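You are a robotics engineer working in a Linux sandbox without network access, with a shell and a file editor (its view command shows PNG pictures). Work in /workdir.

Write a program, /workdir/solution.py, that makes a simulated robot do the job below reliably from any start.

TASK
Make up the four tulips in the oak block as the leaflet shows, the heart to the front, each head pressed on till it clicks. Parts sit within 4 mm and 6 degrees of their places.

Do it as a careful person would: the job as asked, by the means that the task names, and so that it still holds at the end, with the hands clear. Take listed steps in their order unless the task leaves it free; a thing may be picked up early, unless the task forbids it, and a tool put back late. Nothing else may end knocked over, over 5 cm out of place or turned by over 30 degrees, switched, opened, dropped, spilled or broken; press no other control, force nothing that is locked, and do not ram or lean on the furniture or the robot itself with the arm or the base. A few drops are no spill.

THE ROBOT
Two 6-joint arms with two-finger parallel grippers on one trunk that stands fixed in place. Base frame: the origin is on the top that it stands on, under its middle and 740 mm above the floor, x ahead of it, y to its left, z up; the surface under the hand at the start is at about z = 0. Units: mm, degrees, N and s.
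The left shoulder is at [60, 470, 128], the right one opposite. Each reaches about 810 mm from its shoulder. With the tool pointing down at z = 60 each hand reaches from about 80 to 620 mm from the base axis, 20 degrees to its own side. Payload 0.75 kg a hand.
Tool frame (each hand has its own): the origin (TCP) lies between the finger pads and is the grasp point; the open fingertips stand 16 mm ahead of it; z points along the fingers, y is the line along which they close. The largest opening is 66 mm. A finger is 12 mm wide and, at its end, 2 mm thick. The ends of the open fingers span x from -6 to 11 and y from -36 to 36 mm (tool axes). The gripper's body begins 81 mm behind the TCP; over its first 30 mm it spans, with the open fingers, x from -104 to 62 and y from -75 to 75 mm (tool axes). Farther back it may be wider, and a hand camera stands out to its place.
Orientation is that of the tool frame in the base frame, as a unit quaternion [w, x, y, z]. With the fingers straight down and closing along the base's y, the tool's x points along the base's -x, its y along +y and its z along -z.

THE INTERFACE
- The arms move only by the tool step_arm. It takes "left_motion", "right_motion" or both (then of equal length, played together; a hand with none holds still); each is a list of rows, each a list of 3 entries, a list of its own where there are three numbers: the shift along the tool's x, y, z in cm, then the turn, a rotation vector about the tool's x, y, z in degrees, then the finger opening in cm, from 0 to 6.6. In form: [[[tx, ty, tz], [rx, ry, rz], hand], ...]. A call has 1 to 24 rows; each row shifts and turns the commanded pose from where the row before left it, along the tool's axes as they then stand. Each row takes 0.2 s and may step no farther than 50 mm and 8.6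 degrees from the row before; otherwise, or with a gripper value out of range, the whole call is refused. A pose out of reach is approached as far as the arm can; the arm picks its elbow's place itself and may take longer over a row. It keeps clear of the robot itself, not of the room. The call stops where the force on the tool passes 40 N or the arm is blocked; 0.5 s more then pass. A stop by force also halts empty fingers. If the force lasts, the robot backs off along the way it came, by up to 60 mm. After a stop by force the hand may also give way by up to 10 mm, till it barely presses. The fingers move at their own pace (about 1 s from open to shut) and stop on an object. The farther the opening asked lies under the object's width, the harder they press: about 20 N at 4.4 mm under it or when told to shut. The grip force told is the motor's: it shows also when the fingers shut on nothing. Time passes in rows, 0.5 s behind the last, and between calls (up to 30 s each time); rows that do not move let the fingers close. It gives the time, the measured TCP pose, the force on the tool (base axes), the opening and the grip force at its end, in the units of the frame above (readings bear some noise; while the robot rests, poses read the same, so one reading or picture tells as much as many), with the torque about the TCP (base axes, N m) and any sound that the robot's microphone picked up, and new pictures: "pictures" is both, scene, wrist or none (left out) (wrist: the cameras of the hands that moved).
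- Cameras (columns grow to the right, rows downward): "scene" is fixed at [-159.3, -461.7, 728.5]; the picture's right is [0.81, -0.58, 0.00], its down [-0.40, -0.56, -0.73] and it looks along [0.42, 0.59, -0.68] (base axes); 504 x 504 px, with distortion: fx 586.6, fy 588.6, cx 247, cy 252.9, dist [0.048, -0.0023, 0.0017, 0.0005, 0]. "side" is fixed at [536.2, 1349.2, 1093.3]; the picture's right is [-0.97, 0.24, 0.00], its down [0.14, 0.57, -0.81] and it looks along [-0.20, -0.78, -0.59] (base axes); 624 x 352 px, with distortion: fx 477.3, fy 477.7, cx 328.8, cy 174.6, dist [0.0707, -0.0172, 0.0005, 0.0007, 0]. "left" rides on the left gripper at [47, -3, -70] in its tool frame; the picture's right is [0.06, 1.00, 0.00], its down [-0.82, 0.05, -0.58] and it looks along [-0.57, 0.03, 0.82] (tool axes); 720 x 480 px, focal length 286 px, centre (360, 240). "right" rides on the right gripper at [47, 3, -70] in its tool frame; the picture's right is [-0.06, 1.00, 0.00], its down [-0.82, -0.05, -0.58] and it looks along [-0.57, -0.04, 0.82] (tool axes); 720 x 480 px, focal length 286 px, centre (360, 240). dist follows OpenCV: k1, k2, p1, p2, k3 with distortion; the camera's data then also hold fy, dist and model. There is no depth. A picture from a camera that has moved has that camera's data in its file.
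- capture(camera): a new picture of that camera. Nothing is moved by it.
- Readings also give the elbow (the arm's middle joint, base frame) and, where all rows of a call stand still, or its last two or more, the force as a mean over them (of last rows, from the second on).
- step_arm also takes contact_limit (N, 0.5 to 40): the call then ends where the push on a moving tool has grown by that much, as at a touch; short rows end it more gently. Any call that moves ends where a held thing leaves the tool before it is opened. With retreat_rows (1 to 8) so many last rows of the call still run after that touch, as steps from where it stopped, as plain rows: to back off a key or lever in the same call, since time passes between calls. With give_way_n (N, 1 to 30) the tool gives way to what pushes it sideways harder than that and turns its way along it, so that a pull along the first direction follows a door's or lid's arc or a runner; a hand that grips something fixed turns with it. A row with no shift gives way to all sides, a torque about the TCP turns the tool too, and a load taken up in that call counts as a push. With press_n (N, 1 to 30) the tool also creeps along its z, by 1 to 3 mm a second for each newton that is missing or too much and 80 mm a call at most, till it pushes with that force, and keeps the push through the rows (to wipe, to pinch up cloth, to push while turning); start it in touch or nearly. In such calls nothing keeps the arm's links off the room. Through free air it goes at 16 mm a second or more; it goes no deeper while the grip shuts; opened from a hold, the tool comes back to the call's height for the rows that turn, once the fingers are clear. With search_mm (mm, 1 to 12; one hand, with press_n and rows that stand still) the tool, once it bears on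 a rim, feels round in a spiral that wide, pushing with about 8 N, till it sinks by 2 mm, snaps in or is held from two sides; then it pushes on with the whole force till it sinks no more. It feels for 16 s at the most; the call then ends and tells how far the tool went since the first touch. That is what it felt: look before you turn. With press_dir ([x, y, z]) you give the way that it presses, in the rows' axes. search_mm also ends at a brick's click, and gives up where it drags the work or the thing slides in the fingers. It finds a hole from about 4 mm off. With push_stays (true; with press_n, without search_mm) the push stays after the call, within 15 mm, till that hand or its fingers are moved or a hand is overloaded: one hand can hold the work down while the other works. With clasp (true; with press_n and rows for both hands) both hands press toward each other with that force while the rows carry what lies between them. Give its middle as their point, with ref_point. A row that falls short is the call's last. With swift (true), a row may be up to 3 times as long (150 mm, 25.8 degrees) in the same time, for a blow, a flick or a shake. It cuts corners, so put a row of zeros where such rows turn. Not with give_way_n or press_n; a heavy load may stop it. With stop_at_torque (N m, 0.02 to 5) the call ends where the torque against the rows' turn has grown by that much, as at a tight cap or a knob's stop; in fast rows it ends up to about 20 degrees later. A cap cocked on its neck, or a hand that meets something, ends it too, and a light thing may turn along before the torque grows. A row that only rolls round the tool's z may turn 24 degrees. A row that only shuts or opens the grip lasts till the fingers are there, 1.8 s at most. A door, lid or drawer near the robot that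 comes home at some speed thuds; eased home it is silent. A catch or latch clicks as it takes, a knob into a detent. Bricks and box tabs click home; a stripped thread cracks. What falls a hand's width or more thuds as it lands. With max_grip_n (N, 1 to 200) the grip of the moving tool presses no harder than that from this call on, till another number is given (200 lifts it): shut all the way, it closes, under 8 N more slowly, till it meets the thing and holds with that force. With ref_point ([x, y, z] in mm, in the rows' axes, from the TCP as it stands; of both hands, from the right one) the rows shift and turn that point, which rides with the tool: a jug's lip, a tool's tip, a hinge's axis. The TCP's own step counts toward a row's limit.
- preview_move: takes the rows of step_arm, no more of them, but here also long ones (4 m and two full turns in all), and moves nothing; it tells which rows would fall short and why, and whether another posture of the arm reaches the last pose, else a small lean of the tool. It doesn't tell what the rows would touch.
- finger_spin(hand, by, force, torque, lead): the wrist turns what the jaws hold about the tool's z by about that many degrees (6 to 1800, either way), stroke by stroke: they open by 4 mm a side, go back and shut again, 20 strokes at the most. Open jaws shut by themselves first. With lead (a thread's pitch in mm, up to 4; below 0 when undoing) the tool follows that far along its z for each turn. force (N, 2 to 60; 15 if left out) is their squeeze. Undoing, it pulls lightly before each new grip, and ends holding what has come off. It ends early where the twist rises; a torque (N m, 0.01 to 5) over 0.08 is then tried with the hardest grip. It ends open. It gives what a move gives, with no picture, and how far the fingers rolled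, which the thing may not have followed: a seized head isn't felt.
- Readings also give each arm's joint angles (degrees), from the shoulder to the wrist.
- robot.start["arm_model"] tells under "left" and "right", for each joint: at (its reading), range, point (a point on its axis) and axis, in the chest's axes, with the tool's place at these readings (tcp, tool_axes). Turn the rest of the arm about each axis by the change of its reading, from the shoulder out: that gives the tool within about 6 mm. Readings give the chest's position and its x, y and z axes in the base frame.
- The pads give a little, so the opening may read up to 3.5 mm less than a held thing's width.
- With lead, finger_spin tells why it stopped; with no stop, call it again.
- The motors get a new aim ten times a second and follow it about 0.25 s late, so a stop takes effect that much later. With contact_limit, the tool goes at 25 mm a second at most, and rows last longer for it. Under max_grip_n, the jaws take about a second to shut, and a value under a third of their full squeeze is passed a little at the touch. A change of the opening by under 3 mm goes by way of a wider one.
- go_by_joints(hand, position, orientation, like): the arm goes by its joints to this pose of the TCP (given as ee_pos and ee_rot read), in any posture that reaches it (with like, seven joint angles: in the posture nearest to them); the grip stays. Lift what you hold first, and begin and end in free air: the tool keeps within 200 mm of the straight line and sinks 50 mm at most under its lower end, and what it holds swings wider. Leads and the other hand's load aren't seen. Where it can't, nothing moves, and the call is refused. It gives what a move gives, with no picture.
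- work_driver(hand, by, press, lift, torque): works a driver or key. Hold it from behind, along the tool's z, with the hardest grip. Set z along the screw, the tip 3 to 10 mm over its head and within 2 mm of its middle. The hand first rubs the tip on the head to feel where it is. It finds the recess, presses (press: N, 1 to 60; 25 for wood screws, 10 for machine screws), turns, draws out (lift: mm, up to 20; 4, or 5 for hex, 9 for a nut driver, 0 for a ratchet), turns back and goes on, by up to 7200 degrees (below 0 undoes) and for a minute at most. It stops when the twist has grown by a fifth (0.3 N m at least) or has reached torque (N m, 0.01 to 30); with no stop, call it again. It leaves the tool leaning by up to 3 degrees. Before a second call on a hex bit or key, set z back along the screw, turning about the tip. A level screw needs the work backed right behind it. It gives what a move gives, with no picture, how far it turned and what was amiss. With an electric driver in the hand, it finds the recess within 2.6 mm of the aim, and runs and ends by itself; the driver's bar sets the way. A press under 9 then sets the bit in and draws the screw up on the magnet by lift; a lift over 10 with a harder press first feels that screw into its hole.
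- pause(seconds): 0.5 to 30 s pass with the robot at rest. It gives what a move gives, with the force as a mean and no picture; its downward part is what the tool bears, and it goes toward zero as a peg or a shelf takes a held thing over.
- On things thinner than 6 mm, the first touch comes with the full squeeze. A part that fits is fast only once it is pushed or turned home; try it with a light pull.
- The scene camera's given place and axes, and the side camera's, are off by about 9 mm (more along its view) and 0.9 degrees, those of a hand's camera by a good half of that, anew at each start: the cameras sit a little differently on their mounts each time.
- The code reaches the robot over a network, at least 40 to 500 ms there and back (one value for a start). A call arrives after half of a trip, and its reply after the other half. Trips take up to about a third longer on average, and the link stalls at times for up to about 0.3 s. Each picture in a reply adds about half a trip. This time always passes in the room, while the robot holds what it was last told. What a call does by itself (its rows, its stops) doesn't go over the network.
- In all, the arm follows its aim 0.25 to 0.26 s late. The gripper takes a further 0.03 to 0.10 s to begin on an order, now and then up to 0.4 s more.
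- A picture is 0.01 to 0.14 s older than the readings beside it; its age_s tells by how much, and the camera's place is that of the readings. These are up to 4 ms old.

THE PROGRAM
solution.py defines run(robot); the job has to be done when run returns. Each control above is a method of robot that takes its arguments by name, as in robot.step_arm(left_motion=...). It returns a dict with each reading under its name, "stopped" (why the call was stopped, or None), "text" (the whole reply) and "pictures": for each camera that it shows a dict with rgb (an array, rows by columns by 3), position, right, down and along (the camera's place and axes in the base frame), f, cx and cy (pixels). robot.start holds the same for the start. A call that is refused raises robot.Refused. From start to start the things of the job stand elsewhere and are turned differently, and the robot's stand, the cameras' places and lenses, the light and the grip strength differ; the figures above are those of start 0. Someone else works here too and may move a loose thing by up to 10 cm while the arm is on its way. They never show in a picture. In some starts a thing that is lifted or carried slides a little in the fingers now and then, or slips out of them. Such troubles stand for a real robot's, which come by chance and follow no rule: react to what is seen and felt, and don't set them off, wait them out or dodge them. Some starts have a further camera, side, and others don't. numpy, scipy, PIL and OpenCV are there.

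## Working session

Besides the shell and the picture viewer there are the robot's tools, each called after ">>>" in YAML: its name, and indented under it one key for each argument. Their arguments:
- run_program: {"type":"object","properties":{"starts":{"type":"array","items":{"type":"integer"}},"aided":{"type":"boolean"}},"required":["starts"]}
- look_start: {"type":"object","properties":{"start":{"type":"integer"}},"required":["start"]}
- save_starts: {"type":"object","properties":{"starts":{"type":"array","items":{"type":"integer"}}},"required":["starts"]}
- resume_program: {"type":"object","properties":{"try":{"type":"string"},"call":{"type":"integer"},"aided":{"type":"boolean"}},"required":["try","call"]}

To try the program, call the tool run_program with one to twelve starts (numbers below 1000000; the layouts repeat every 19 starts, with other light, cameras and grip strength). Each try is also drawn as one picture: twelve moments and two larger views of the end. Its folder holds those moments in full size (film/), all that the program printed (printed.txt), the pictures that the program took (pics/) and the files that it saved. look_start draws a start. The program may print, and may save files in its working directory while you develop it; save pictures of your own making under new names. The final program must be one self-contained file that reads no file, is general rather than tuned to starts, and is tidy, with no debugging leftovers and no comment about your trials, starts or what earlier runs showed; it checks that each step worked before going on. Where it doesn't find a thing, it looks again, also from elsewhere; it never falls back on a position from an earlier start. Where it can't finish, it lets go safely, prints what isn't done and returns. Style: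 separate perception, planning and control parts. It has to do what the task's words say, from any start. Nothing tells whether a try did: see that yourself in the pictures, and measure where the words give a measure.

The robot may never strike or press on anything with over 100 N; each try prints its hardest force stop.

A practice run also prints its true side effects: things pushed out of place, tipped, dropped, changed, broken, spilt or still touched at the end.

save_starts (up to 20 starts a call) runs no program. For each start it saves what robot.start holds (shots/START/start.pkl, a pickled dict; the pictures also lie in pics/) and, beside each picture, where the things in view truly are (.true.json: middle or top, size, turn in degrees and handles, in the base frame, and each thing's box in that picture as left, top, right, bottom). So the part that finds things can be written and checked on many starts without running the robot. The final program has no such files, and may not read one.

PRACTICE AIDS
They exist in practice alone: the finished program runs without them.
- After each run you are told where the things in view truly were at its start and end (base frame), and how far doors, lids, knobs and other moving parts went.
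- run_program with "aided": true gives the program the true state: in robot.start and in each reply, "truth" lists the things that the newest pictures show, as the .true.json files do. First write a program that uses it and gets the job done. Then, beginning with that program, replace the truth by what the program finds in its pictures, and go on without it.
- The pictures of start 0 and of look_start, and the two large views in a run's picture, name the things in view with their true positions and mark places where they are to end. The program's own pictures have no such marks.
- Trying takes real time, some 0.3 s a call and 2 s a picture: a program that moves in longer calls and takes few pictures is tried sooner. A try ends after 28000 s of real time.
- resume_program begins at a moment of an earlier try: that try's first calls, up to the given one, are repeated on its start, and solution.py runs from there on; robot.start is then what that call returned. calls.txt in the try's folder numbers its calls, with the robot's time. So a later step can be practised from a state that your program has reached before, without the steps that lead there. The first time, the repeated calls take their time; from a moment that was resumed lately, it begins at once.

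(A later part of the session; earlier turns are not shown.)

```bash
cd /workdir && echo == 41; awk '{t=substr($2,2)+0} t>=1903 && t<=2700' runs/027_start41/notes.txt | grep -vE "settle|follow| held | off |lower|rubbed|swung|collar" | cut -c1-150 | head -60; echo == 48; awk '{t=substr($2,2)+0} t>=2229 && t<=2570' runs/027_start48/notes.txt | grep -vE "settle|follow" | cut -c1-130 | head -60
```

```text
== 41
649 t1903 leaf 3 -0.40 0.88 -36.34 -91.74 T[356.3 -42.2  45.4] z[ 0.07 -0.06  1.  ] x[ 0.8  -0.59 -0.09]
649 t1903 CHECKPOINT leaf 4
649 t1903 grasp [[-11.25, right, leaf 4, [12, 90, 45.00, 10, 6.21, 9.04]]]
652 t1917 again 0.72 0.73 T[257.2 -88.1   5.6] z[0.99 0.06 0.14] x[ 0.14 -0.68 -0.72] 0.00
658 t1929 SETBACK thread_leaf [2] stopped in row 4 (right hand): the force on the tool passed its limit at 42 N (the readings are from after the stop)
658 t1929 grasp [[-12.06, right, leaf 4, [12, 90, 45.00, 13, 7.54, 9.04]]]
660 t1942 again 0.70 4.18 T[259.2 -84.7   6.6] z[0.99 0.07 0.14] x[ 0.15 -0.69 -0.71] 0.00
663 t1948 gripped 13.20 [ 0.06  1.01 -0.68]
665 t1954 put down leaf 4 T[187.8 -33.4   5.8] z[-0.17  0.95  0.26] x[ 0.66  0.3  -0.68]
670 t1971 SETBACK thread_leaf [2] there is no room to grasp the leaf 4
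685 t2018 found leaf 4 T[187.1 -29.7   7.6] z[-0.11  0.98  0.13] x[ 0.71  0.17 -0.68]
685 t2018 grasp [[-4.64, right, leaf 4, [11, 73, 45.00, 12, 4.54, 0.00]]]
689 t2034 again 0.78 0.74 T[186.4 -29.7   7.6] z[-0.12  0.98  0.15] x[ 0.72  0.19 -0.67] 0.00
693 t2042 gripped 13.20 [ 0.62 -0.14  0.13]
695 t2047 way 4.32 9.00 152.00 [ 77.55  24.3   85.85 -80.18  64.59 104.69]
699 t2062 watch
701 t2066 unseen None
702 t2067 unseen None
704 t2075 watch
706 t2078 unseen None
707 t2079 unseen None
709 t2088 watch
711 t2090 unseen None
712 t2091 unseen None
713 t2094 SETBACK thread_leaf [2] the leaf 4 would not go on
713 t2094 put down leaf 4 T[227.7   6.7   5.6] z[-0.17  0.94  0.29] x[ 0.66  0.33 -0.68]
736 t2173 found leaf 4 T[229.8   7.8   8.3] z[-0.21  0.97  0.14] x[ 0.71  0.25 -0.65]
736 t2173 grasp [[-4.71, right, leaf 4, [9, 80, 52.50, 12, 4.05, 0.00]]]
741 t2192 again 0.79 0.36 T[230.2   7.8   8.2] z[-0.22  0.96  0.15] x[ 0.71  0.26 -0.65] 0.00
744 t2199 gripped 12.90 [ 0.07 -0.24  0.2 ]
746 t2204 way 4.29 4.50 152.00 [ 78.92  28.64  84.16 -86.53  71.87 110.87]
750 t2221 watch
754 t2228 unseen None
755 t2229 unseen None
756 t2233 watch
774 t2270 down [   1.2     0.57 -151.36] [ 0.1  3.6 -0.4]
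789 t2323 leaf 2 -104.49 0.73 -47.38 -91.87 T[358.1  11.9  45.5] z[ 0.08 -0.06  0.99] x[ 0.67 -0.73 -0.1 ]
789 t2323 swing -104.49 left 54.00 [[20.00, -4.00], [20.00, -4.00], [17.12, -4.00], [20.00, -4.00], [17.00, 5.63]]
828 t2421 leaf 2 -92.96 0.83 -58.70 -91.66 T[357.   12.1  47.7] z[ 0.07 -0.07  1.  ] x[ 0.52 -0.85 -0.1 ]
828 t2421 grasp [[-10.61, right, leaf 4, [9.00, 66, 60.00, 9, 2.18, 0.00]]]
834 t2445 again 0.74 2.56 T[356.6  12.4  45.2] z[ 0.06 -0.06  1.  ] x[ 0.52 -0.85 -0.09] 0.15
837 t2451 gripped 12.70 [0.3  1.02 0.12]
839 t2454 press 2.50 [-0.    0.04  0.  ] [-2.9 -3.1  3.7] 0
852 t2496 leaf 2 -91.17 0.81 -60.61 -91.77 T[358.5  12.2  45.7] z[ 0.04 -0.07  1.  ] x[ 0.49 -0.87 -0.08]
852 t2496 swing -91.17 left 54.00 [[6.89, -4.00], [20.00, -4.00], [17.00, -4.00], [20.00, -4.00], [17.00, 5.73]]
898 t2621 leaf 2 -4.21 0.70 -147.58 -91.79 T[356.8  11.5  46.4] z[-0.06 -0.05  1.  ] x[-0.84 -0.53 -0.08]
898 t2621 swing -6.31 left 65.00 [[9.92, 3.61]]
922 t2694 leaf 2 3.76 0.76 -155.50 -91.74 T[357.6  11.8  46. ] z[-0.07 -0.02  1.  ] x[-0.91 -0.41 -0.07]
922 t2694 CHECKPOINT leaf 3
922 t2694 grasp [[0.68, right, pink head, [29, 50, 7.50, 2, 0.67, 0.00]]]
== 48
771 t2229 leaf 2 2.66 0.74 -152.90 -90.24 T[233.1  50.4  45. ] z[-0.08 -0.03  1.  ] x[-0.89 -0.45 -0.09]
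771 t2229 CHECKPOINT leaf 3
771 t2229 grasp [[0.55, right, pink head, [29, 42, 120.00, 2, 0.00, 0.00]]]
777 t2250 again 0.72 1.91 T[ 201.9 -173.4   10.2] z[ 0.02 -0.01  1.  ] x[ 0.99 -0.12 -0.02] 0.00
782 t2260 gripped 32.20 [0.11 0.6  0.14]
784 t2264 way 3.41 72.00 9.00 [75.31 34.75 52.74 -2.87 50.6   4.28]
788 t2284 watch
790 t2287 held 0.72 [-0.08  0.33  0.58] [ 0.53  3.57 -0.51]
790 t2287 off [-1.48 -8.2  20.9 ] 1.70 T[236.4 163.7 174.7] z[0.01 0.03 1.  ] x[ 1.   -0.   -0.01]
792 t2290 held 0.72 [ 0.16  0.04 -0.31] [-0.04  0.38  0.08]
792 t2290 off [ 0.14 -0.28 11.96] 0.36 T[236.1 163.1 174.6] z[0.01 0.03 1.  ] x[ 1.   -0.   -0.01]
794 t2293 held 0.71 [ 0.03 -0.06 -0.2 ] [-0.06 -0.    0.1 ]
794 t2293 off [-0.03 -0.19  4.25] 0.27 T[236.  163.2 174.6] z[0.01 0.03 1.  ] x[ 1.   -0.   -0.01]
795 t2295 lower 0.00 [-0.64 -0.39 -1.27] [-2.5 -7.2 -3.4]
796 t2296 lower 1.50 [ 0.58 -0.36 -1.92] [-0.6 -2.6 -1.1]
797 t2298 lower 3.00 [-0.32 -0.37 -4.88] [-2.  -6.7 -3. ]
798 t2299 in touch False
799 t2300 press 2.50 [ 0.05 -0.81 -2.36] [-0.4  3.   0.4] 0
800 t2301 press 5.00 [-0.48 -1.28 -2.99] [1.4 5.4 3.1] 0
801 t2302 press 7.50 [-0.21 -2.46 -5.78] [1.4 6.7 5.5] 0
802 t2303 press 10.00 [-0.01 -2.32 -6.81] [1.9 4.6 6.1] 0
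807 t2312 caught
808 t2314 lower -4.00 [-0.54 -0.24  5.5 ] [-0.9 -3.5 -1.7]
809 t2316 lower 0.00 [-0.49 -0.76 -0.09] [0.7 2.4 1.3]
810 t2317 lower 3.00 [-0.1   0.3  -4.45] [-1.5 -0.5 -1.6]
811 t2318 press 2.50 [ 0.13 -1.81 -1.34] [ -2.9 -10.6  -4. ] 0
812 t2319 press 5.00 [ 0.14 -1.27 -2.88] [0.5 0.2 0.8] 0
813 t2320 press 7.50 [-0.69 -2.25 -6.95] [ -2.8 -11.1  -2.3] 0
813 t2320 seated 11.47 0
814 t2322 upright [  1.7    2.23 150.92]
835 t2386 SETBACK press_head [0] the pink head is not in its place
850 t2433 found pink head T[202.8 294.5  20.5] z[-0.2  -0.97 -0.13] x[ 0.93 -0.23  0.3 ]
850 t2433 grasp [[-6.28, left, pink head, [29, 80, -97.50, 6, 4.80, 0.00]]]
854 t2447 again 0.80 3.11 T[203.3 297.6  20.3] z[-0.19 -0.97 -0.13] x[ 0.93 -0.22  0.3 ] 0.00
857 t2452 gripped 32.40 [ 0.17 -0.81  0.21]
859 t2457 way 0.00 -127.50 9.00 [  27.06    6.28  120.51   75.75   92.23 -127.98]
863 t2476 watch
865 t2478 unseen None
866 t2479 unseen None
867 t2484 watch
869 t2487 unseen None
870 t2488 unseen None
871 t2492 watch
873 t2494 unseen None
874 t2495 held 0.74 [ 0.73 -0.02 -1.15] [ 0.22  0.77 -1.79]
874 t2495 off [-3.15 -0.79 12.  ] 2.31 T[236.5 161.5 173.9] z[0.02 0.01 1.  ] x[ 1.   -0.   -0.02]
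876 t2498 unseen None
877 t2501 SETBACK press_head [0] the pink head would not go on
877 t2501 way 0.00 4.71 9.00 [ 94.84   6.08 121.32 -76.88  91.88 126.56]
884 t2531 watch
886 t2534 unseen None
887 t2534 held 0.72 [ 0.18  0.75 -2.61] [-0.62 -1.56  2.47]
887 t2534 off [-5.93 -1.56 11.85] 4.82 T[235.8 163.1 173.4] z[0.02 0.02 1.  ] x[ 1.   -0.   -0.02]
890 t2539 held 0.69 [ 0.23 -0.21 -0.76] [-0.08 -0.53  0.24]
890 t2539 off [-0.68  0.14  9.49] 1.11 T[235.9 163.1 173.7] z[0.03 0.01 1.  ] x[ 1.   -0.   -0.03]
893 t2544 held 0.70 [-0.03 -0.06 -0.38] [-0.06 -0.59  0.13]
893 t2544 off [ 0.1  -0.43  3.42] 0.91 T[235.8 163.4 173.5] z[0.02 0.02 1.  ] x[ 1.   -0.   -0.02]
894 t2545 lower 0.00 [-0.29  1.23 -1.01] [ 0.1  0.4 -1.4]
895 t2547 lower 1.50 [-0.4   0.42 -1.51] [ 0.6  3.4 -0.5]
896 t2549 lower 3.00 [ 0.36  0.15 -1.98] [-0.6 -5.3  2.4]
```

```bash
cd /workdir; grep -n "def find_head_leans" -A75 w/s2_parts.py; grep -n "def see_tulips" -A150 w/s6_job.py
```

```text
635:def find_head_leans(views, block, heads):
636-    """How far the middle of each fitted head is from over its hole; None for those that are not seen from two sides."""
637-    fits = [refit_block([view], block) for view in views]
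638-    leans = []
639-    for number, head in enumerate(heads):
640-        asides = [head_aside(view, fit.pose if fit.support > 0.15 else block, number, head) for view, fit in zip(views, fits)]
641-        asides = [aside for aside in asides if aside]
642-        crossed = any(40 < angle_between(a[0], b[0]) < 140 for a, b in itertools.combinations(asides, 2))
643-        leans.append(np.linalg.lstsq(*map(np.array, zip(*asides)), rcond=None)[0] if crossed else None)
644-    return leans
645-
646-
647-def find_threaded_leaf(views, hole, highest):
648-    """Fits the leaf that is on the stem in this hole, at whatever height and heading; or None."""
649-    leaf, silhouettes = Leaf(0), Silhouettes(views)
650-    grid = box_corners(np.arange(0.0, highest, 4.0), range(0, 360, 8), [0.0])
651-    guesses = np.array([hole @ flat_frame(0, 0, yaw, height) @ frame(turn(Y * 3)) for height, yaw, _ in grid])
652-    costs = silhouettes.costs(guesses, leaf.probes[6:]) + 0.3 * (grid[:, 0] > 0)
653-    tips = guesses[:, :3, 3] + 30 * guesses[:, :3, 0]
654-    fits = []
655-    for guess in guesses[spread_out(tips, costs, 16.0, 3, 4.0)]:
656-        guess, _ = silhouettes.improve(guess, leaf.probes, [1.5, 1.5, 6, 1.5, 1.5, 1])
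657-        fits.append(fit_part(views, leaf, guess, [2, 2, 8, 2, 2, 1.5], (8, 5, 3)))
658-    fit = fits and fit_closely(views, leaf, max(fits, key=lambda fit: fit.support).pose, [2, 2, 8, 2, 2, 1.5])
659-    return fit if fit and fit.support > 0.4 else None
580:    def see_tulips(self):
581-        """Measures all heads at once; returns how far each is from over its hole."""
582-        table = self.table
583-        leans = find_head_leans(table.row_looks(self.hands.planner.whim), table.block, table.heads)
584-        if any(lean is None for lean in leans):
585-            raise Trouble("not all of the heads are to be seen")
586-        for stem, head, lean in zip(table.stems, table.heads, leans):
587-            leaning = frame(turn_onto(Z, lean + Z * (stem.shoulder + HEAD_MIDDLE)), stem.pose[:3, 3])
588-            table.put(head, leaning @ frame(origin=Z * stem.shoulder))
589-            note("tulip", HEAD_COLOURS.index(head.colour), lean[:2])
590-            tell_tulip(HEAD_COLOURS.index(head.colour))
591-        return leans
592-
593-    def set_tulips_right(self):
594-        """Corrects leaves that the work on the heads has turned and tulips that lean, until a look finds none that leans."""
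595-        while self.rounds < 9:
596-            for number in sorted(self.unchecked):
597-                self.point_leaf(number, 3.0 + 0.1 * self.rounds)
598-                self.unchecked.remove(number)
599-            leans, most = self.see_tulips(), 2.4 + 0.1 * self.rounds
600-            if max(map(length, leans)) < most:
601-                return
602-            self.rounds += 1
603-            for number in np.argsort(STEM_LENGTHS):
604-                # While the others are seen to, a tulip sinks a little farther toward its leaf.
605-                later = leans[number] + 1.0 * heading(leaf_direction(self.leaves[number].pose))
606-                if max(length(leans[number]), length(later)) > most:
607-                    if self.resets[number]:
608-                        trim = self.trims[number] - 0.3 * leans[number]
609-                        self.trims[number] = trim * min(1.0, 2.5 / length(trim))
610-                    self.resets[number] += 1
611-                    self.unchecked.add(number)
612-                    self.reset_head(number)
613-        raise Trouble("they would not all stay as they were set")
614-
615-    def steps(self):
616-        """The leaflet's steps in their order."""
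617-        return ([("looking over the table", self.table.survey), ("turning the block", self.turn_block)]
618-                + [(f"stem {number + 1}", self.insert_stem, number) for number in STEM_ORDER]
619-                + [(f"leaf {number + 1}", self.thread_leaf, number) for number in LEAF_ORDER]
620-                + [(f"the {HEAD_COLOURS[number]} head", self.press_head, number) for number in HEAD_ORDER]
621-                + [("setting the tulips right", self.set_tulips_right)])
622-
623-    def work_through(self, steps):
624-        """Does these steps in turn until one fails; returns the names of those that are not done."""
625-        for k, (name, step, *arguments) in enumerate(steps):
626-            try:
627-                self.persist(name, step, *arguments)
628-                print(f"Done at {self.rig.time:.0f} s: {name}")
629-                checkpoint(self, name)
630-            except Trouble as trouble:
631-                print(f"Gave up on {name}, because {trouble}.")
632-                return [name for name, *_ in steps[k:]]
633-        return []
634-
635-    def clear_hands(self):
636-        for arm in self.rig.arms:
637-            for move in [self.hands.put_down] * arm.holds + [self.rig.park]:
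638-                try:
639-                    move(arm)
640-                except Trouble as trouble:
641-                    print(f"The {arm.side} hand could not be cleared: {trouble}")
642-
643-
644-def run(robot):
645-    job = Job(robot)
646-    undone = job.work_through(job.steps())
647-    job.clear_hands()
648-    print(f"Not done: {', '.join(undone)}." if undone else "The four tulips are made up.")
```

```bash
cd /workdir; grep -n "def click_on" -B2 -A110 w/s6_job.py; grep -n "def press_head" -A90 w/s6_job.py
```

```text
189-        self.rig.settle(arm, raised, 2.0, arm.foot, (1.0, 1.0, 1.0), tries=3)
190-
191:    def click_on(self, arm, top, find_top):
192-        """Sets the held head on a stem's pin and presses it home; returns whether it is on the pin."""
193-        rig, head, snaps = self.rig, arm.part, self.rig.snaps
194-        self.lower(arm, top, (0.0, 1.5, 3.0), rubbing=False)
195-        if rig.snaps == snaps:
196-            views = rig.look(arm, rig.other(arm))
197-            seen = find_top(views)
198-            note("in touch", seen is not None and (inverse(seen) @ arm.tool @ arm.held)[:3, 3])
199-            if seen is None or not self.see_held(arm, views, 0.4) or length(place(inverse(seen) @ arm.tool, arm.foot)[:2]) < 1.2:
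200-                rig.press(arm, 20.0, 11.0 - self.depth(arm, top), 1.5)
201-        if rig.snaps == snaps:
202-            # A head that has caught on the pin takes the stem up with it.
203-            self.hover(arm, top)
204-            if find_top(rig.look(arm, rig.other(arm))) is not None:
205-                return False
206-            note("caught")
207-            self.lower(arm, top, (-4.0, 0.0, 3.0), rubbing=False)
208-            rig.press(arm, 25.0, 11.0 - self.depth(arm, top))
209-        note("seated", self.depth(arm, top), rig.snaps - snaps)
210-        rig.relax(arm)
211-        head.secured = rig.snaps > snaps
212-        return True
213-
214-    def mate(self, arm, seat, find_seat, enter):
215-        """Gets the held part started on its seat by enter(measured seat); returns that frame and the way."""
216-        rig = self.rig
217-        way, watches = self.bring(arm, seat)
218-        try:
219-            for _ in rig.visit(rig.other(arm), watches):
220-                note("watch")
221-                rig.slide(arm, shifted(way.tool, Z * HOVER), pace=5.0)
222-                for _ in range(3):
223-                    found = self.line_up(arm, find_seat, (10.0, 3.5))
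224-                    if found is None:
225-                        break
226-                    if enter(found):
227-                        return found, way
228-                    self.hover(arm, found)
229-            raise Trouble(f"the {arm.part.name} would not go on")
230-        except Trouble:
231-            if not arm.holds:
232-                # A part that slips over its seat may well have fallen onto it.
233-                return seat.pose, None
234-            rig.slide(arm, shifted(arm.tool, Z * (2 * HOVER + self.depth(arm, seat.pose))), pace=5.0, learn=0.0)
235-            raise
236-
237-    def regrasp(self, part, lift=0.0):
238-        """Takes hold of a fitted part, so much higher up than usual; returns the arm."""
239-        grasps = [grasp._replace(height=grasp.height + lift) for grasp in grasps_for(part) if grasp.depth < FINGER_TIPS]
240-        model, _, grasp = self.planner.pick([part], grasps=grasps)
241-        self.grasp(self.rig.arm_of(model), part, grasp)
242-        return self.rig.arm_of(model)
243-
244-    def push_home(self, part, excess):
245-        """Takes hold of a stem or a leaf that sits too high, and pushes it down."""
246-        home = shifted(part.pose, -Z * excess)
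247-        arm = self.regrasp(part, BLOCK_TOP + 12 - part.pose[2, 3] if isinstance(part, Stem) else 0.0)
248-        try:
249-            self.rig.slide(arm, shifted(arm.tool, -Z * min(excess, 20.0)), pace=4.0, learn=0.0)
250-            self.rig.press(arm, 2.5, 8.0)
251-            self.rig.relax(arm)
252-        finally:
253-            self.let_go(arm, home)
254-
255-    def pull_out(self, stem):
256-        """Takes a stem out of its hole and lays it down."""
257-        arm = self.regrasp(stem, HOLE_DEPTH + 12.0)
258-        stem.fitted = stem.secured = False
259-        self.rig.slide(arm, shifted(arm.tool, Z * (HOLE_DEPTH + 15.0)), pace=4.0, learn=0.0)
260-        self.put_down(arm)
261-
262-    def leave_upright(self, arm, stem, foot, bias):
263-        """Tilts the stem by its held head until that is over the stem's foot, but for a bias, and lets go."""
264-        try:
265-            if arm.holds:
266-                lean, about = place(arm.tool, arm.foot) - foot, frame(origin=foot)
267-                note("upright", lean)
268-                upright = about @ frame(turn_onto(lean, Z * lean[2] + bias)) @ inverse(about) @ arm.tool
269-                # A stem that is let go off the floor of its hole would topple as it drops.
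270-                self.rig.settle(arm, shifted(upright, -Z * 0.5), 0.8, arm.foot, (1.0, 1.0, 1.0))
271-        finally:
272-            self.let_go(arm, shifted(stem.pose, Z * stem.shoulder))
273-
274-    def swing(self, leaf, angle):
275-        """Turns a leaf on its stem by swinging the hand that holds its collar; returns whether the last grip squared it."""
276-        rig, foot, direction = self.rig, leaf.pose[:3, 3] * (1, 1, 0) + Z * BLOCK_TOP, leaf_direction(leaf.pose)
277-        _, model, pitch, strokes = min(self.planner.swings(leaf, foot, direction, angle),
278-                                       key=lambda swing: swing[0] + length(rig.arm_of(swing[1]).tool[:3, 3] - foot) / 1500)
279-        arm, at = rig.arm_of(model), strokes[0][0]
280-        note("swing", angle, arm.side, pitch, strokes)
281-
282-        def arc(first, last):
283-            return [collar_hand(foot, azimuth, pitch) for azimuth in np.linspace(first, last, int(abs(last - first) / 4) + 2)[1:]]
284-
285-        start = collar_hand(foot, at, pitch)
286-        rig.prepare(arm, leaf.width + 11.0)
287-        rig.travel(arm, backed(start, rig.space(arm, ignore=[leaf.name]).retreat(start)))
288-        rig.slide(arm, backed(start, 20), backed(start, 8))
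289-        try:
290-            for first, last in strokes:
291-                if first != at:
292-                    rig.slide(arm, *arc(at, first), learn=0.3)
293-                rig.settle(arm, collar_hand(foot, first, pitch), 1.0, weights=(1.0, 1.0, 1.0))
294-                width = rig.grip(arm, 0.0, 10.0)
295-                note("collar", width)
296-                rig.slide(arm, *arc(first, last), learn=0.0)
297-                note("swung", arm.tool[:3, 3] - collar_hand(foot, last, pitch)[:3, 3], bearing(arm.tool[:3, 2]) - last, arm.width, arm.force)
298-                rig.grip(arm, leaf.width + 11.0)
299-                at = last
300-        finally:
301-            rig.grip(arm, leaf.width + 11.0)
533:    def press_head(self, number):
534-        hands, stem, head = self.hands, self.table.stems[number], self.table.heads[number]
535-        seat = seat_for(head, self.table.block, number)._replace(pose=self.top_of(number))
536-
537-        def find_top(views):
538-            top = find_stem_top(views, stem)
539-            return None if top is None else shifted(top, -Z * max(0.0, top[2, 3] - seat.pose[2, 3] - 2.0))
540-
541-        if not head.fitted:
542-            arm = hands.take([head], seat)
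543-            hands.mate(arm, seat, find_top, lambda top: hands.click_on(arm, top, find_top))
544-            head.fitted = True
545-            hands.leave_upright(arm, stem, stem.pose[:3, 3], self.bias(number))
546-        if not head.secured:
547-            self.see_head(number)
548-            self.reset_head(number)
549-        if not head.secured and self.see_head(number) > 2.0:
550-            raise Trouble(f"the {head.name} has not clicked")
551-        head.secured = True
552-
553-    def see_head(self, number):
554-        """Measures a head on its stem; returns how much too high it sits."""
555-        table, head, stem, views = self.table, self.table.heads[number], self.table.stems[number], []
556-        for view in table.close_looks(self.top_of(number)[:3, 3], (60, 70), 2, [head, stem]):
557-            views.append(view)
558-            shoulder = find_shoulder(views, stem) if len(views) >= 2 else None
559-            fit = None if shoulder is None else fit_part(views, head, shoulder, [1, 1, 0.01, 1.5, 1.5, 3], (9, 5, 3, 2))
560-            if fit and fit.support > 0.35:
561-                table.put(head, fit.pose)
562-                note("head", number, fit.support, fit.pose[2, 3] - shoulder[2, 3])
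563-                return fit.pose[2, 3] - shoulder[2, 3]
564-        self.unfit(head)
565-
566-    def reset_head(self, number):
567-        """Takes hold of a head on its stem, presses it if it has not clicked, and stands the tulip upright."""
568-        rig, stem, head = self.rig, self.table.stems[number], self.table.heads[number]
569-        lean = head.pose[:3, 3] - stem.pose[:3, 3]
570-        arm, snaps = self.hands.regrasp(head), rig.snaps
571-        foot = place(arm.tool, arm.foot) - lean
572-        try:
573-            if not head.secured:
574-                rig.press(arm, 25.0, 10.0)
575-                rig.relax(arm)
576-                head.secured = rig.snaps > snaps
577-        finally:
578-            self.hands.leave_upright(arm, stem, foot, self.bias(number))
579-
580-    def see_tulips(self):
581-        """Measures all heads at once; returns how far each is from over its hole."""
582-        table = self.table
583-        leans = find_head_leans(table.row_looks(self.hands.planner.whim), table.block, table.heads)
584-        if any(lean is None for lean in leans):
585-            raise Trouble("not all of the heads are to be seen")
586-        for stem, head, lean in zip(table.stems, table.heads, leans):
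587-            leaning = frame(turn_onto(Z, lean + Z * (stem.shoulder + HEAD_MIDDLE)), stem.pose[:3, 3])
588-            table.put(head, leaning @ frame(origin=Z * stem.shoulder))
589-            note("tulip", HEAD_COLOURS.index(head.colour), lean[:2])
590-            tell_tulip(HEAD_COLOURS.index(head.colour))
591-        return leans
592-
593-    def set_tulips_right(self):
594-        """Corrects leaves that the work on the heads has turned and tulips that lean, until a look finds none that leans."""
595-        while self.rounds < 9:
596-            for number in sorted(self.unchecked):
597-                self.point_leaf(number, 3.0 + 0.1 * self.rounds)
598-                self.unchecked.remove(number)
599-            leans, most = self.see_tulips(), 2.4 + 0.1 * self.rounds
600-            if max(map(length, leans)) < most:
601-                return
602-            self.rounds += 1
603-            for number in np.argsort(STEM_LENGTHS):
604-                # While the others are seen to, a tulip sinks a little farther toward its leaf.
605-                later = leans[number] + 1.0 * heading(leaf_direction(self.leaves[number].pose))
606-                if max(length(leans[number]), length(later)) > most:
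607-                    if self.resets[number]:
608-                        trim = self.trims[number] - 0.3 * leans[number]
609-                        self.trims[number] = trim * min(1.0, 2.5 / length(trim))
610-                    self.resets[number] += 1
611-                    self.unchecked.add(number)
612-                    self.reset_head(number)
613-        raise Trouble("they would not all stay as they were set")
614-
615-    def steps(self):
616-        """The leaflet's steps in their order."""
617-        return ([("looking over the table", self.table.survey), ("turning the block", self.turn_block)]
618-                + [(f"stem {number + 1}", self.insert_stem, number) for number in STEM_ORDER]
619-                + [(f"leaf {number + 1}", self.thread_leaf, number) for number in LEAF_ORDER]
620-                + [(f"the {HEAD_COLOURS[number]} head", self.press_head, number) for number in HEAD_ORDER]
621-                + [("setting the tulips right", self.set_tulips_right)])
622-
623-    def work_through(self, steps):
```

```bash
cd /workdir; sed -n 595,634p w/s2_parts.py; grep -n "def row_looks" -A32 w/s5_job.py; grep -n "def bias" -A12 w/s6_job.py; cat tmp/end.py; ls; ls tries 2>/dev/null | tail -20; nproc
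```

```text
def find_again(view, part):
    """Fits a part to one close picture, which tells little about how far off it is."""
    middle = place(part.pose, part.probes[0, :3])
    pivot = frame(turn_onto(Z, middle - view.eye), middle)
    guess = part.pose
    if part.colour == "green":
        guess, _ = Silhouettes([view]).improve(guess, part.probes, [0.3, 0.3, 1, 3, 3, 0.01], pivot)
    return fit_part([view], part, guess, [0.2, 0.2, 1, 3, 3, 0.05], (8, 4, 2), pivot)


def fit_closely(views, part, pose, spread):
    """Fits a part to close pictures, whose cameras are then made to agree on its place."""
    fit = fit_part(views, part, pose, spread, (8, 5))
    for _ in range(2):
        middle = fit.pose @ frame(origin=part.probes[:, :3].mean(0))
        for view in views:
            alone = fit_part([view], part, fit.pose, [0.01, 0.01, 0.01, 1, 1, 1], (4, 2), middle).pose
            view.align(middle[:3, 3], view.project(place(alone, part.probes[:, :3].mean(0))))
        fit = fit_part(views, part, fit.pose, spread, (4, 2, 2), middle)
    return fit


def head_aside(view, block, number, head):
    """A level direction across the view, and how far a fitted head's middle lies that way from over its hole; or None."""
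    stem = Stem(STEM_LENGTHS[number])
    upright = frame(origin=place(block, HOLES[number]) + Z * (stem.shoulder - HOLE_DEPTH))
    middle = place(upright, Z * HEAD_MIDDLE)
    pivot, across = frame(turn_onto(Z, middle - view.eye), upright[:3, 3]), unit(np.cross(Z, middle - view.eye))
    fit = fit_part([view], head, upright, [0.1, 0.1, 2, 3, 3, 0.05], (12, 7, 4, 2), pivot)
    if fit.support < 0.7:
        # White petals may hardly show against what is behind them, but the green neck does.
        neck = np.vstack([stem.probes[-2:] - (0.0, 0.0, stem.shoulder, 0.0), balls([Z * 2.5] * 2, SOCKET_RADIUS - 1.0)])
        guess, _ = Silhouettes([view]).improve(upright, neck, [0.1, 0.1, 0.1, 4, 4, 0.01], pivot)
        guess[:3, :3] = turn_onto(Z, guess[:3, 3] - upright[:3, 3] + Z * stem.shoulder / 1.5)
        pivot = shifted(pivot, guess[:3, 3] - upright[:3, 3])
        fit = max(fit, fit_part([view], head, guess, [0.1, 0.1, 2, 1, 1, 0.05], (3, 2, 2), pivot, 0.4), key=lambda fit: fit.support)
    return (across, (place(fit.pose, Z * HEAD_MIDDLE) - middle) @ across) if fit.support > 0.3 else None


199:    def row_looks(self, whim):
200-        """One picture of the whole row of tulips from each hand."""
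201-        rig, views = self.rig, []
202-        for arm in sorted(rig.arms, key=lambda arm: length(arm.tool[:3, 3] - self.block[:3, 3])):
203-            rig.prepare(arm)
204-            views += [rig.look(arm) for _ in itertools.islice(rig.visit(arm, row_views(rig.space(arm), self.block, whim)), 1)]
205-        return views
206-
207-    def see_block_again(self, views):
208-        fit = refit_block(views, self.block)
209-        if fit.support > 0.15:
210-            self.put_block(fit.pose)
529:    def bias(self, number):
530-        """Where to let go of a head, from over its hole: the leaf's weight tends to tip the stem its way."""
531-        return self.trims[number] - 1.2 * heading(leaf_direction(self.leaves[number].pose))
532-
533-    def press_head(self, number):
534-        hands, stem, head = self.hands, self.table.stems[number], self.table.heads[number]
535-        seat = seat_for(head, self.table.block, number)._replace(pose=self.top_of(number))
536-
537-        def find_top(views):
538-            top = find_stem_top(views, stem)
539-            return None if top is None else shifted(top, -Z * max(0.0, top[2, 3] - seat.pose[2, 3] - 2.0))
540-
541-        if not head.fitted:
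"""Errors in the block's frame from the 'truly, at the end' line of a run."""
import sys,re,glob,numpy as np
def parse(line): return [(m[0].strip(),np.array([float(x) for x in m[1].split(',')]),float(m[2])) for m in re.findall(r'([a-z -]+) middle \[([^\]]+)\], turned (-?[\d.]+)',line)]
def report(line):
    T=parse(line); by=lambda n:[t for t in T if t[0]==n]
    b=by('oak block')[0]; a=np.radians(b[2]); out=['yaw %.0f'%b[2]]
    # the block's yaw is rounded; the stems' row gives it better
    for k,(x,st,hd,d) in enumerate(zip((-81,-27,27,81),('short','longest','long','shortest'),('pink','white','yellow','red'),(125,240,300,55))):
        hole=b[1][:2]+x*np.array([np.cos(a),np.sin(a)]); L=(161,211,186,136)[k]
        s=by(st+' stem'); h=by(hd+' tulip head'); l=[t for t in by('tulip leaf') if np.linalg.norm(t[1][:2]-hole)<22]
        out.append('%s: stem %s head %s leaf %s'%(hd[:3],'%.1f'%np.linalg.norm(s[0][1]-np.r_[hole,12+L/2]) if s else '-','%.1f'%np.linalg.norm(h[0][1]-np.r_[hole,34+L]) if h else '-','%+.0f deg z%.0f'%((l[0][2]+90-b[2]-d+180)%360-180,l[0][1][2]) if l else '-'))
    return ' | '.join(out)
if __name__=='__main__':
    for line in sys.stdin:
        if line.strip(): print(line.split(':')[0],report(line))
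__pycache__
build.sh
final.py
pics
runs
shots
solution.py
src
start0
tmp
tools_m.py
w
w_019
w_020
w_021
w_022
w_025
w_027
2
```

```bash
cd /workdir; ls runs | tail -12; ls runs/*027* | head -40; for d in runs/*027*; do echo $d; ls $d; done 2>/dev/null | head -60
```

```text
022_start8
023_start11
024_start11
025_start11
026_start10
026_start14
026_start17
026_start18
027_start41
027_start48
027_start52
027_start54
runs/027_start41:
calls.txt
ck_1034.pkl
ck_1074.pkl
ck_1116.pkl
ck_136.pkl
ck_1453.pkl
ck_213.pkl
ck_246.pkl
ck_311.pkl
ck_352.pkl
ck_391.pkl
ck_511.pkl
ck_578.pkl
ck_649.pkl
ck_922.pkl
ck_983.pkl
film
film.png
log.pkl
notes.txt
pics
printed.txt
solution.py

runs/027_start48:
calls.txt
ck_1046.pkl
ck_1091.pkl
ck_1338.pkl
ck_152.pkl
ck_183.pkl
ck_215.pkl
ck_249.pkl
ck_280.pkl
ck_343.pkl
ck_527.pkl
ck_638.pkl
ck_771.pkl
ck_88.pkl
runs/027_start41
calls.txt
ck_1034.pkl
ck_1074.pkl
ck_1116.pkl
ck_136.pkl
ck_1453.pkl
ck_213.pkl
ck_246.pkl
ck_311.pkl
ck_352.pkl
ck_391.pkl
ck_511.pkl
ck_578.pkl
ck_649.pkl
ck_922.pkl
ck_983.pkl
film
film.png
log.pkl
notes.txt
pics
printed.txt
solution.py
runs/027_start48
calls.txt
ck_1046.pkl
ck_1091.pkl
ck_1338.pkl
ck_152.pkl
ck_183.pkl
ck_215.pkl
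ck_249.pkl
ck_280.pkl
ck_343.pkl
ck_527.pkl
ck_638.pkl
ck_771.pkl
ck_88.pkl
ck_909.pkl
ck_993.pkl
film
film.png
log.pkl
notes.txt
pics
printed.txt
solution.py
runs/027_start52
calls.txt
ck_1090.pkl
ck_153.pkl
ck_186.pkl
ck_226.pkl
ck_265.pkl
ck_299.pkl
ck_391.pkl
ck_464.pkl
ck_528.pkl
ck_622.pkl
```

```bash
cd /workdir; for s in 48 52 41 54; do echo == $s; grep -a "tulip" runs/027_start$s/notes.txt | tail -36 | cut -c1-90 | paste - - - - | sed 's/tulip//g' ; done; grep -n "def row_views" -A25 w/s3_planning.py; grep -n "def refit_block" -A22 w/s2_parts.py
```

```text
== 48
1199 t3303  0 [ 4.53 -1.69]	1199 t3303  1 [-2.16  1.93]	1199 t3303  2 [-0.31 -3.83]	1199 t3303  3 [ 2.   -5.17]
1310 t3618  0 [-1.8   3.44]	1310 t3618  1 [0.45 0.43]	1310 t3618  2 [ 0.3  -0.61]	1310 t3618  3 [-1.41 -0.27]
1338 t3695  0 [2.07 1.31]	1338 t3695  1 [0.51 0.59]	1338 t3695  2 [ 0.63 -0.59]	1338 t3695  3 [-0.82 -0.5 ]
1338 t3695 CHECKPOINT setting the s right			
== 52
913 t2743  0 [2.31 4.99]	913 t2743  1 [-7.54 -2.25]	913 t2743  2 [-4.28 -4.2 ]	913 t2743  3 [ 0.7  -0.45]
985 t2959  0 [-0.5   0.95]	985 t2959  1 [-5.7  -4.25]	985 t2959  2 [ 1.13 -0.83]	985 t2959  3 [ 1.38 -1.39]
1038 t3124  0 [-0.84  1.02]	1038 t3124  1 [ 2.68 -0.56]	1038 t3124  2 [ 0.93 -0.61]	1038 t3124  3 [ 1.46 -1.79]
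1090 t3280  0 [-0.35  1.13]	1090 t3280  1 [ 2.63 -0.27]	1090 t3280  2 [ 0.82 -0.93]	1090 t3280  3 [ 2.21 -1.38]
1090 t3280 CHECKPOINT setting the s right			
== 41
1192 t3366  0 [4.05 2.61]	1192 t3366  1 [-6.2   4.67]	1192 t3366  2 [2.02 3.4 ]	1192 t3366  3 [ 1.25 -2.82]
1346 t3802  0 [4.62 1.32]	1346 t3802  1 [ 0.11 -1.24]	1346 t3802  2 [-4.8   0.12]	1346 t3802  3 [2.66 2.08]
1429 t4020  0 [-1.56  0.27]	1429 t4020  1 [-0.43  0.49]	1429 t4020  2 [3.19 0.48]	1429 t4020  3 [1.72 0.76]
1453 t4082  0 [-1.22 -0.29]	1453 t4082  1 [-0.15 -0.11]	1453 t4082  2 [0.65 1.47]	1453 t4082  3 [2.3  0.14]
1453 t4082 CHECKPOINT setting the s right			
== 54
879 t2416  0 [2.49 3.89]	879 t2416  1 [-7.12  4.44]	879 t2416  2 [-3.08 -3.51]	879 t2416  3 [-0.1   0.23]
954 t2622  0 [-0.25 -2.02]	954 t2622  1 [ 1.45 -0.9 ]	954 t2622  2 [ 2.55 -0.33]	954 t2622  3 [ 0.75 -0.31]
980 t2686  0 [ 1.46 -0.48]	980 t2686  1 [ 2.22 -0.9 ]	980 t2686  2 [-1.09 -0.39]	980 t2686  3 [ 1.69 -1.2 ]
980 t2686 CHECKPOINT setting the s right			
268:def row_views(space, block, whim):
269-    """Tool poses, the best first, from which a hand sees the whole row of tulips aslant, from its own side."""
270-    ways = sorted(itertools.product((37, 43, 49, 55), (30, 36, 42), (260, 285)),
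271-                  key=lambda way: abs(way[0] - 44) / 6 + abs(way[1] - 36) / 6 + way[2] / 50 + whim())
272-    poses = (aim_camera(space.model, place(block, Z * 150), azimuth * space.model.mirror, pitch, distance, 20.0) for azimuth, pitch, distance in ways)
273-    return [pose for pose in poses if space.room([pose]) > 18]
274-
275-
276-def sight_is_free(eye, point, obstacles, hand, tool):
277-    """Whether nothing but the last few millimetres round a point lies between it and a camera."""
278-    sight = along(point + unit(eye - point) * 9.0, eye, 4.0)
279-    return min(obstacles.gaps(balls(sight, 0.0)).min() - 2.0, hand.distances(place(inverse(tool), sight)).min() - 3.0) > 0
280-
281-
282-def watching_poses(space, seat, holder, tool, opening, seen, row):
283-    """Yields the poses, the best first, from which one hand's camera can watch the other work at a seat.
284-
285-    The view should cross that of the holder's own camera, whose hand is at this tool pose. No things
286-    in seen may hide the seat, and the view must not run along the row of stems.
287-    """
288-    point = seat.pose[:3, 3]
289-    own = bearing(point - (tool @ holder.mount)[:3, 3])
290-    options = []
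291-    for azimuth, steeper, distance, raised in itertools.product(range(-180, 180, 8), (-8, 0, 10, 20), (150, 180, 215, 255), (12, 28)):
292-        crossing = abs(wrap(azimuth - own))
293-        if 35 < crossing < 145 and abs(heading(azimuth) @ row) < 0.955:
```

```bash
cd /workdir; grep -n "def tell_tulip" -A22 w/dev.py; for s in 025_start11 026_start17 026_start18; do echo == $s; grep -a -i "tulip" runs/$s/notes.txt | tail -24 | cut -c1-140 ; done
```

```text
59:def tell_tulip(k):
60-    if 'oak block' not in TRUTH or HEAD_COLOURS[k] + ' tulip head' not in TRUTH: return
61-    b, h = TRUTH['oak block'][-1][1], TRUTH[HEAD_COLOURS[k] + ' tulip head'][-1][1]
62-    hole = place(flat_frame(*b['centre'][:2], b['yaw']), HOLES[k])
63-    L = [t for n, t in TRUTH['tulip leaf'][-12:] if length((t['centre'] - hole)[:2]) < 22]
64-    note('  true', k, (h['centre'] - hole)[:2], L and wrap(b['yaw'] + LEAF_DIRECTIONS[k] - L[-1]['yaw'] - 90))
65-def go_on(job, count=99):
66-    steps = job.steps()
67-    k = [s[0] for s in steps].index(job.last_done) + 1 if hasattr(job, 'last_done') else job.done
68-    for a, v in (('bearable', 0), ('site', None), ('rounds', 0), ('unchecked', set(range(4))), ('resets', [0] * 4), ('trims', np.zeros((4, 3)))): job.__dict__.setdefault(a, v)
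69-    job.hands.__dict__.setdefault('doubted', [])
70-    print('undone', job.work_through(steps[k:k + count]))
71-    job.clear_hands()
72-STEM_NAMES = ['short stem', 'longest stem', 'long stem', 'shortest stem']
73-_main = globals().get('experiment') or run
74-def run(robot):
75-    try: _main(Spy(robot))
76-    except Exception:
77-        note('CRASH', traceback.format_exc()); print(traceback.format_exc()[-600:])
78-    finally:
79-        import resource; note('end cpu', time.process_time(), 'MB', resource.getrusage(0).ru_maxrss // 1024, 'wall', time.time() - LOG[0]['wall']); savelog()
== 025_start11
1469 t3824 tulip 0 [0.05 0.7 ] 1.17 0.70
1469 t3824 tulip 1 [-1.56 -1.54] 6.28 0.42
1469 t3824 tulip 2 [-5.24 -3.76] 2.58 0.41
1469 t3824 tulip 3 [ 1.14 -3.53] 0.95 0.68
1481 t3857 tulip 0 [-0.42  0.4 ] 1.05 0.68
1481 t3857 tulip 1 [-0.88 -0.98] 4.93 0.49
1481 t3857 tulip 2 [-5.22 -3.64] 0.84 0.52
1481 t3857 tulip 3 [ 1.64 -3.72] 0.84 0.68
1515 t3934 tulip 0 [0.85 0.59] 1.19 0.67
1515 t3934 tulip 1 [-1.04  0.21] 6.71 0.45
1515 t3934 tulip 2 [ 0.48 -0.12] -0.67 0.58
1515 t3934 tulip 3 [ 0.32 -1.84] 1.86 0.71
1528 t3971 tulip 0 [0.42 0.63] 1.05 0.73
1528 t3971 tulip 1 [-2.3  -0.29] 5.90 0.45
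1528 t3971 tulip 2 [0.47 0.16] 0.74 0.53
1528 t3971 tulip 3 [ 0.39 -1.5 ] 2.18 0.70
1534 t3988 SETBACK set_tulips_right [] they would not all stay as they were set
1534 t3988 SETBACK set_tulips_right [] they would not all stay as they were set
1534 t3988 SETBACK set_tulips_right [] they would not all stay as they were set
1534 t3988 SETBACK set_tulips_right [] they would not all stay as they were set
1534 t3988 SETBACK set_tulips_right [] they would not all stay as they were set
1534 t3988 SETBACK set_tulips_right [] they would not all stay as they were set
1534 t3988 SETBACK set_tulips_right [] they would not all stay as they were set
1534 t3988 SETBACK set_tulips_right [] they would not all stay as they were set
== 026_start17
975 t2685 tulip 0 [3.74 2.58] [0. 0.]
975 t2685 tulip 1 [-4.19  6.03] [0. 0.]
975 t2685 tulip 2 [2.19 0.13] [0. 0.]
975 t2685 tulip 3 [-1.26 -4.17] [0. 0.]
1083 t2992 tulip 0 [0.22 0.54] [0. 0.]
1083 t2992 tulip 1 [-2.65  3.32] [0. 0.]
1083 t2992 tulip 2 [0.12 0.32] [0. 0.]
1083 t2992 tulip 3 [0.41 2.5 ] [0. 0.]
1110 t3058 tulip 0 [0.4  0.81] [0. 0.]
1110 t3058 tulip 1 [ 0.49 -3.2 ] [ 0.79 -1.  ]
1110 t3058 tulip 2 [-0.11 -0.05] [0. 0.]
1110 t3058 tulip 3 [0.48 2.71] [0. 0.]
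1136 t3127 tulip 0 [0.75 0.76] [0. 0.]
1136 t3127 tulip 1 [ 2.24 -0.29] [ 0.65 -0.04]
1136 t3127 tulip 2 [-0.22 -0.18] [0. 0.]
1136 t3127 tulip 3 [0.59 2.66] [0. 0.]
1136 t3127 CHECKPOINT setting the tulips right
== 026_start18
1768 t5586 tulip 0 [3.87 3.87] [0. 0.]
1768 t5586 tulip 1 [-5.61  2.3 ] [0. 0.]
1768 t5586 tulip 2 [-4.73  3.77] [0. 0.]
1768 t5586 tulip 3 [ 0.76 -2.57] [0. 0.]
1878 t5896 tulip 0 [-0.25 -1.78] [0. 0.]
1878 t5896 tulip 1 [-0.59 -0.49] [0. 0.]
1878 t5896 tulip 2 [3.18 1.92] [0. 0.]
1878 t5896 tulip 3 [ 0.02 -3.58] [0. 0.]
1956 t6111 tulip 0 [-0.27 -0.92] [0. 0.]
1956 t6111 tulip 1 [-1.84  0.14] [0. 0.]
1956 t6111 tulip 2 [-3.15 -0.89] [-0.95 -0.58]
1956 t6111 tulip 3 [-0.72 -0.87] [-0.01  1.07]
1988 t6194 tulip 0 [ 0.14 -0.79] [0. 0.]
1988 t6194 tulip 1 [-1.94  0.24] [0. 0.]
1988 t6194 tulip 2 [ 1.79 -0.18] [-0.01 -0.31]
1988 t6194 tulip 3 [ 1.51 -0.37] [-0.01  1.07]
1988 t6194 CHECKPOINT setting the tulips right
```

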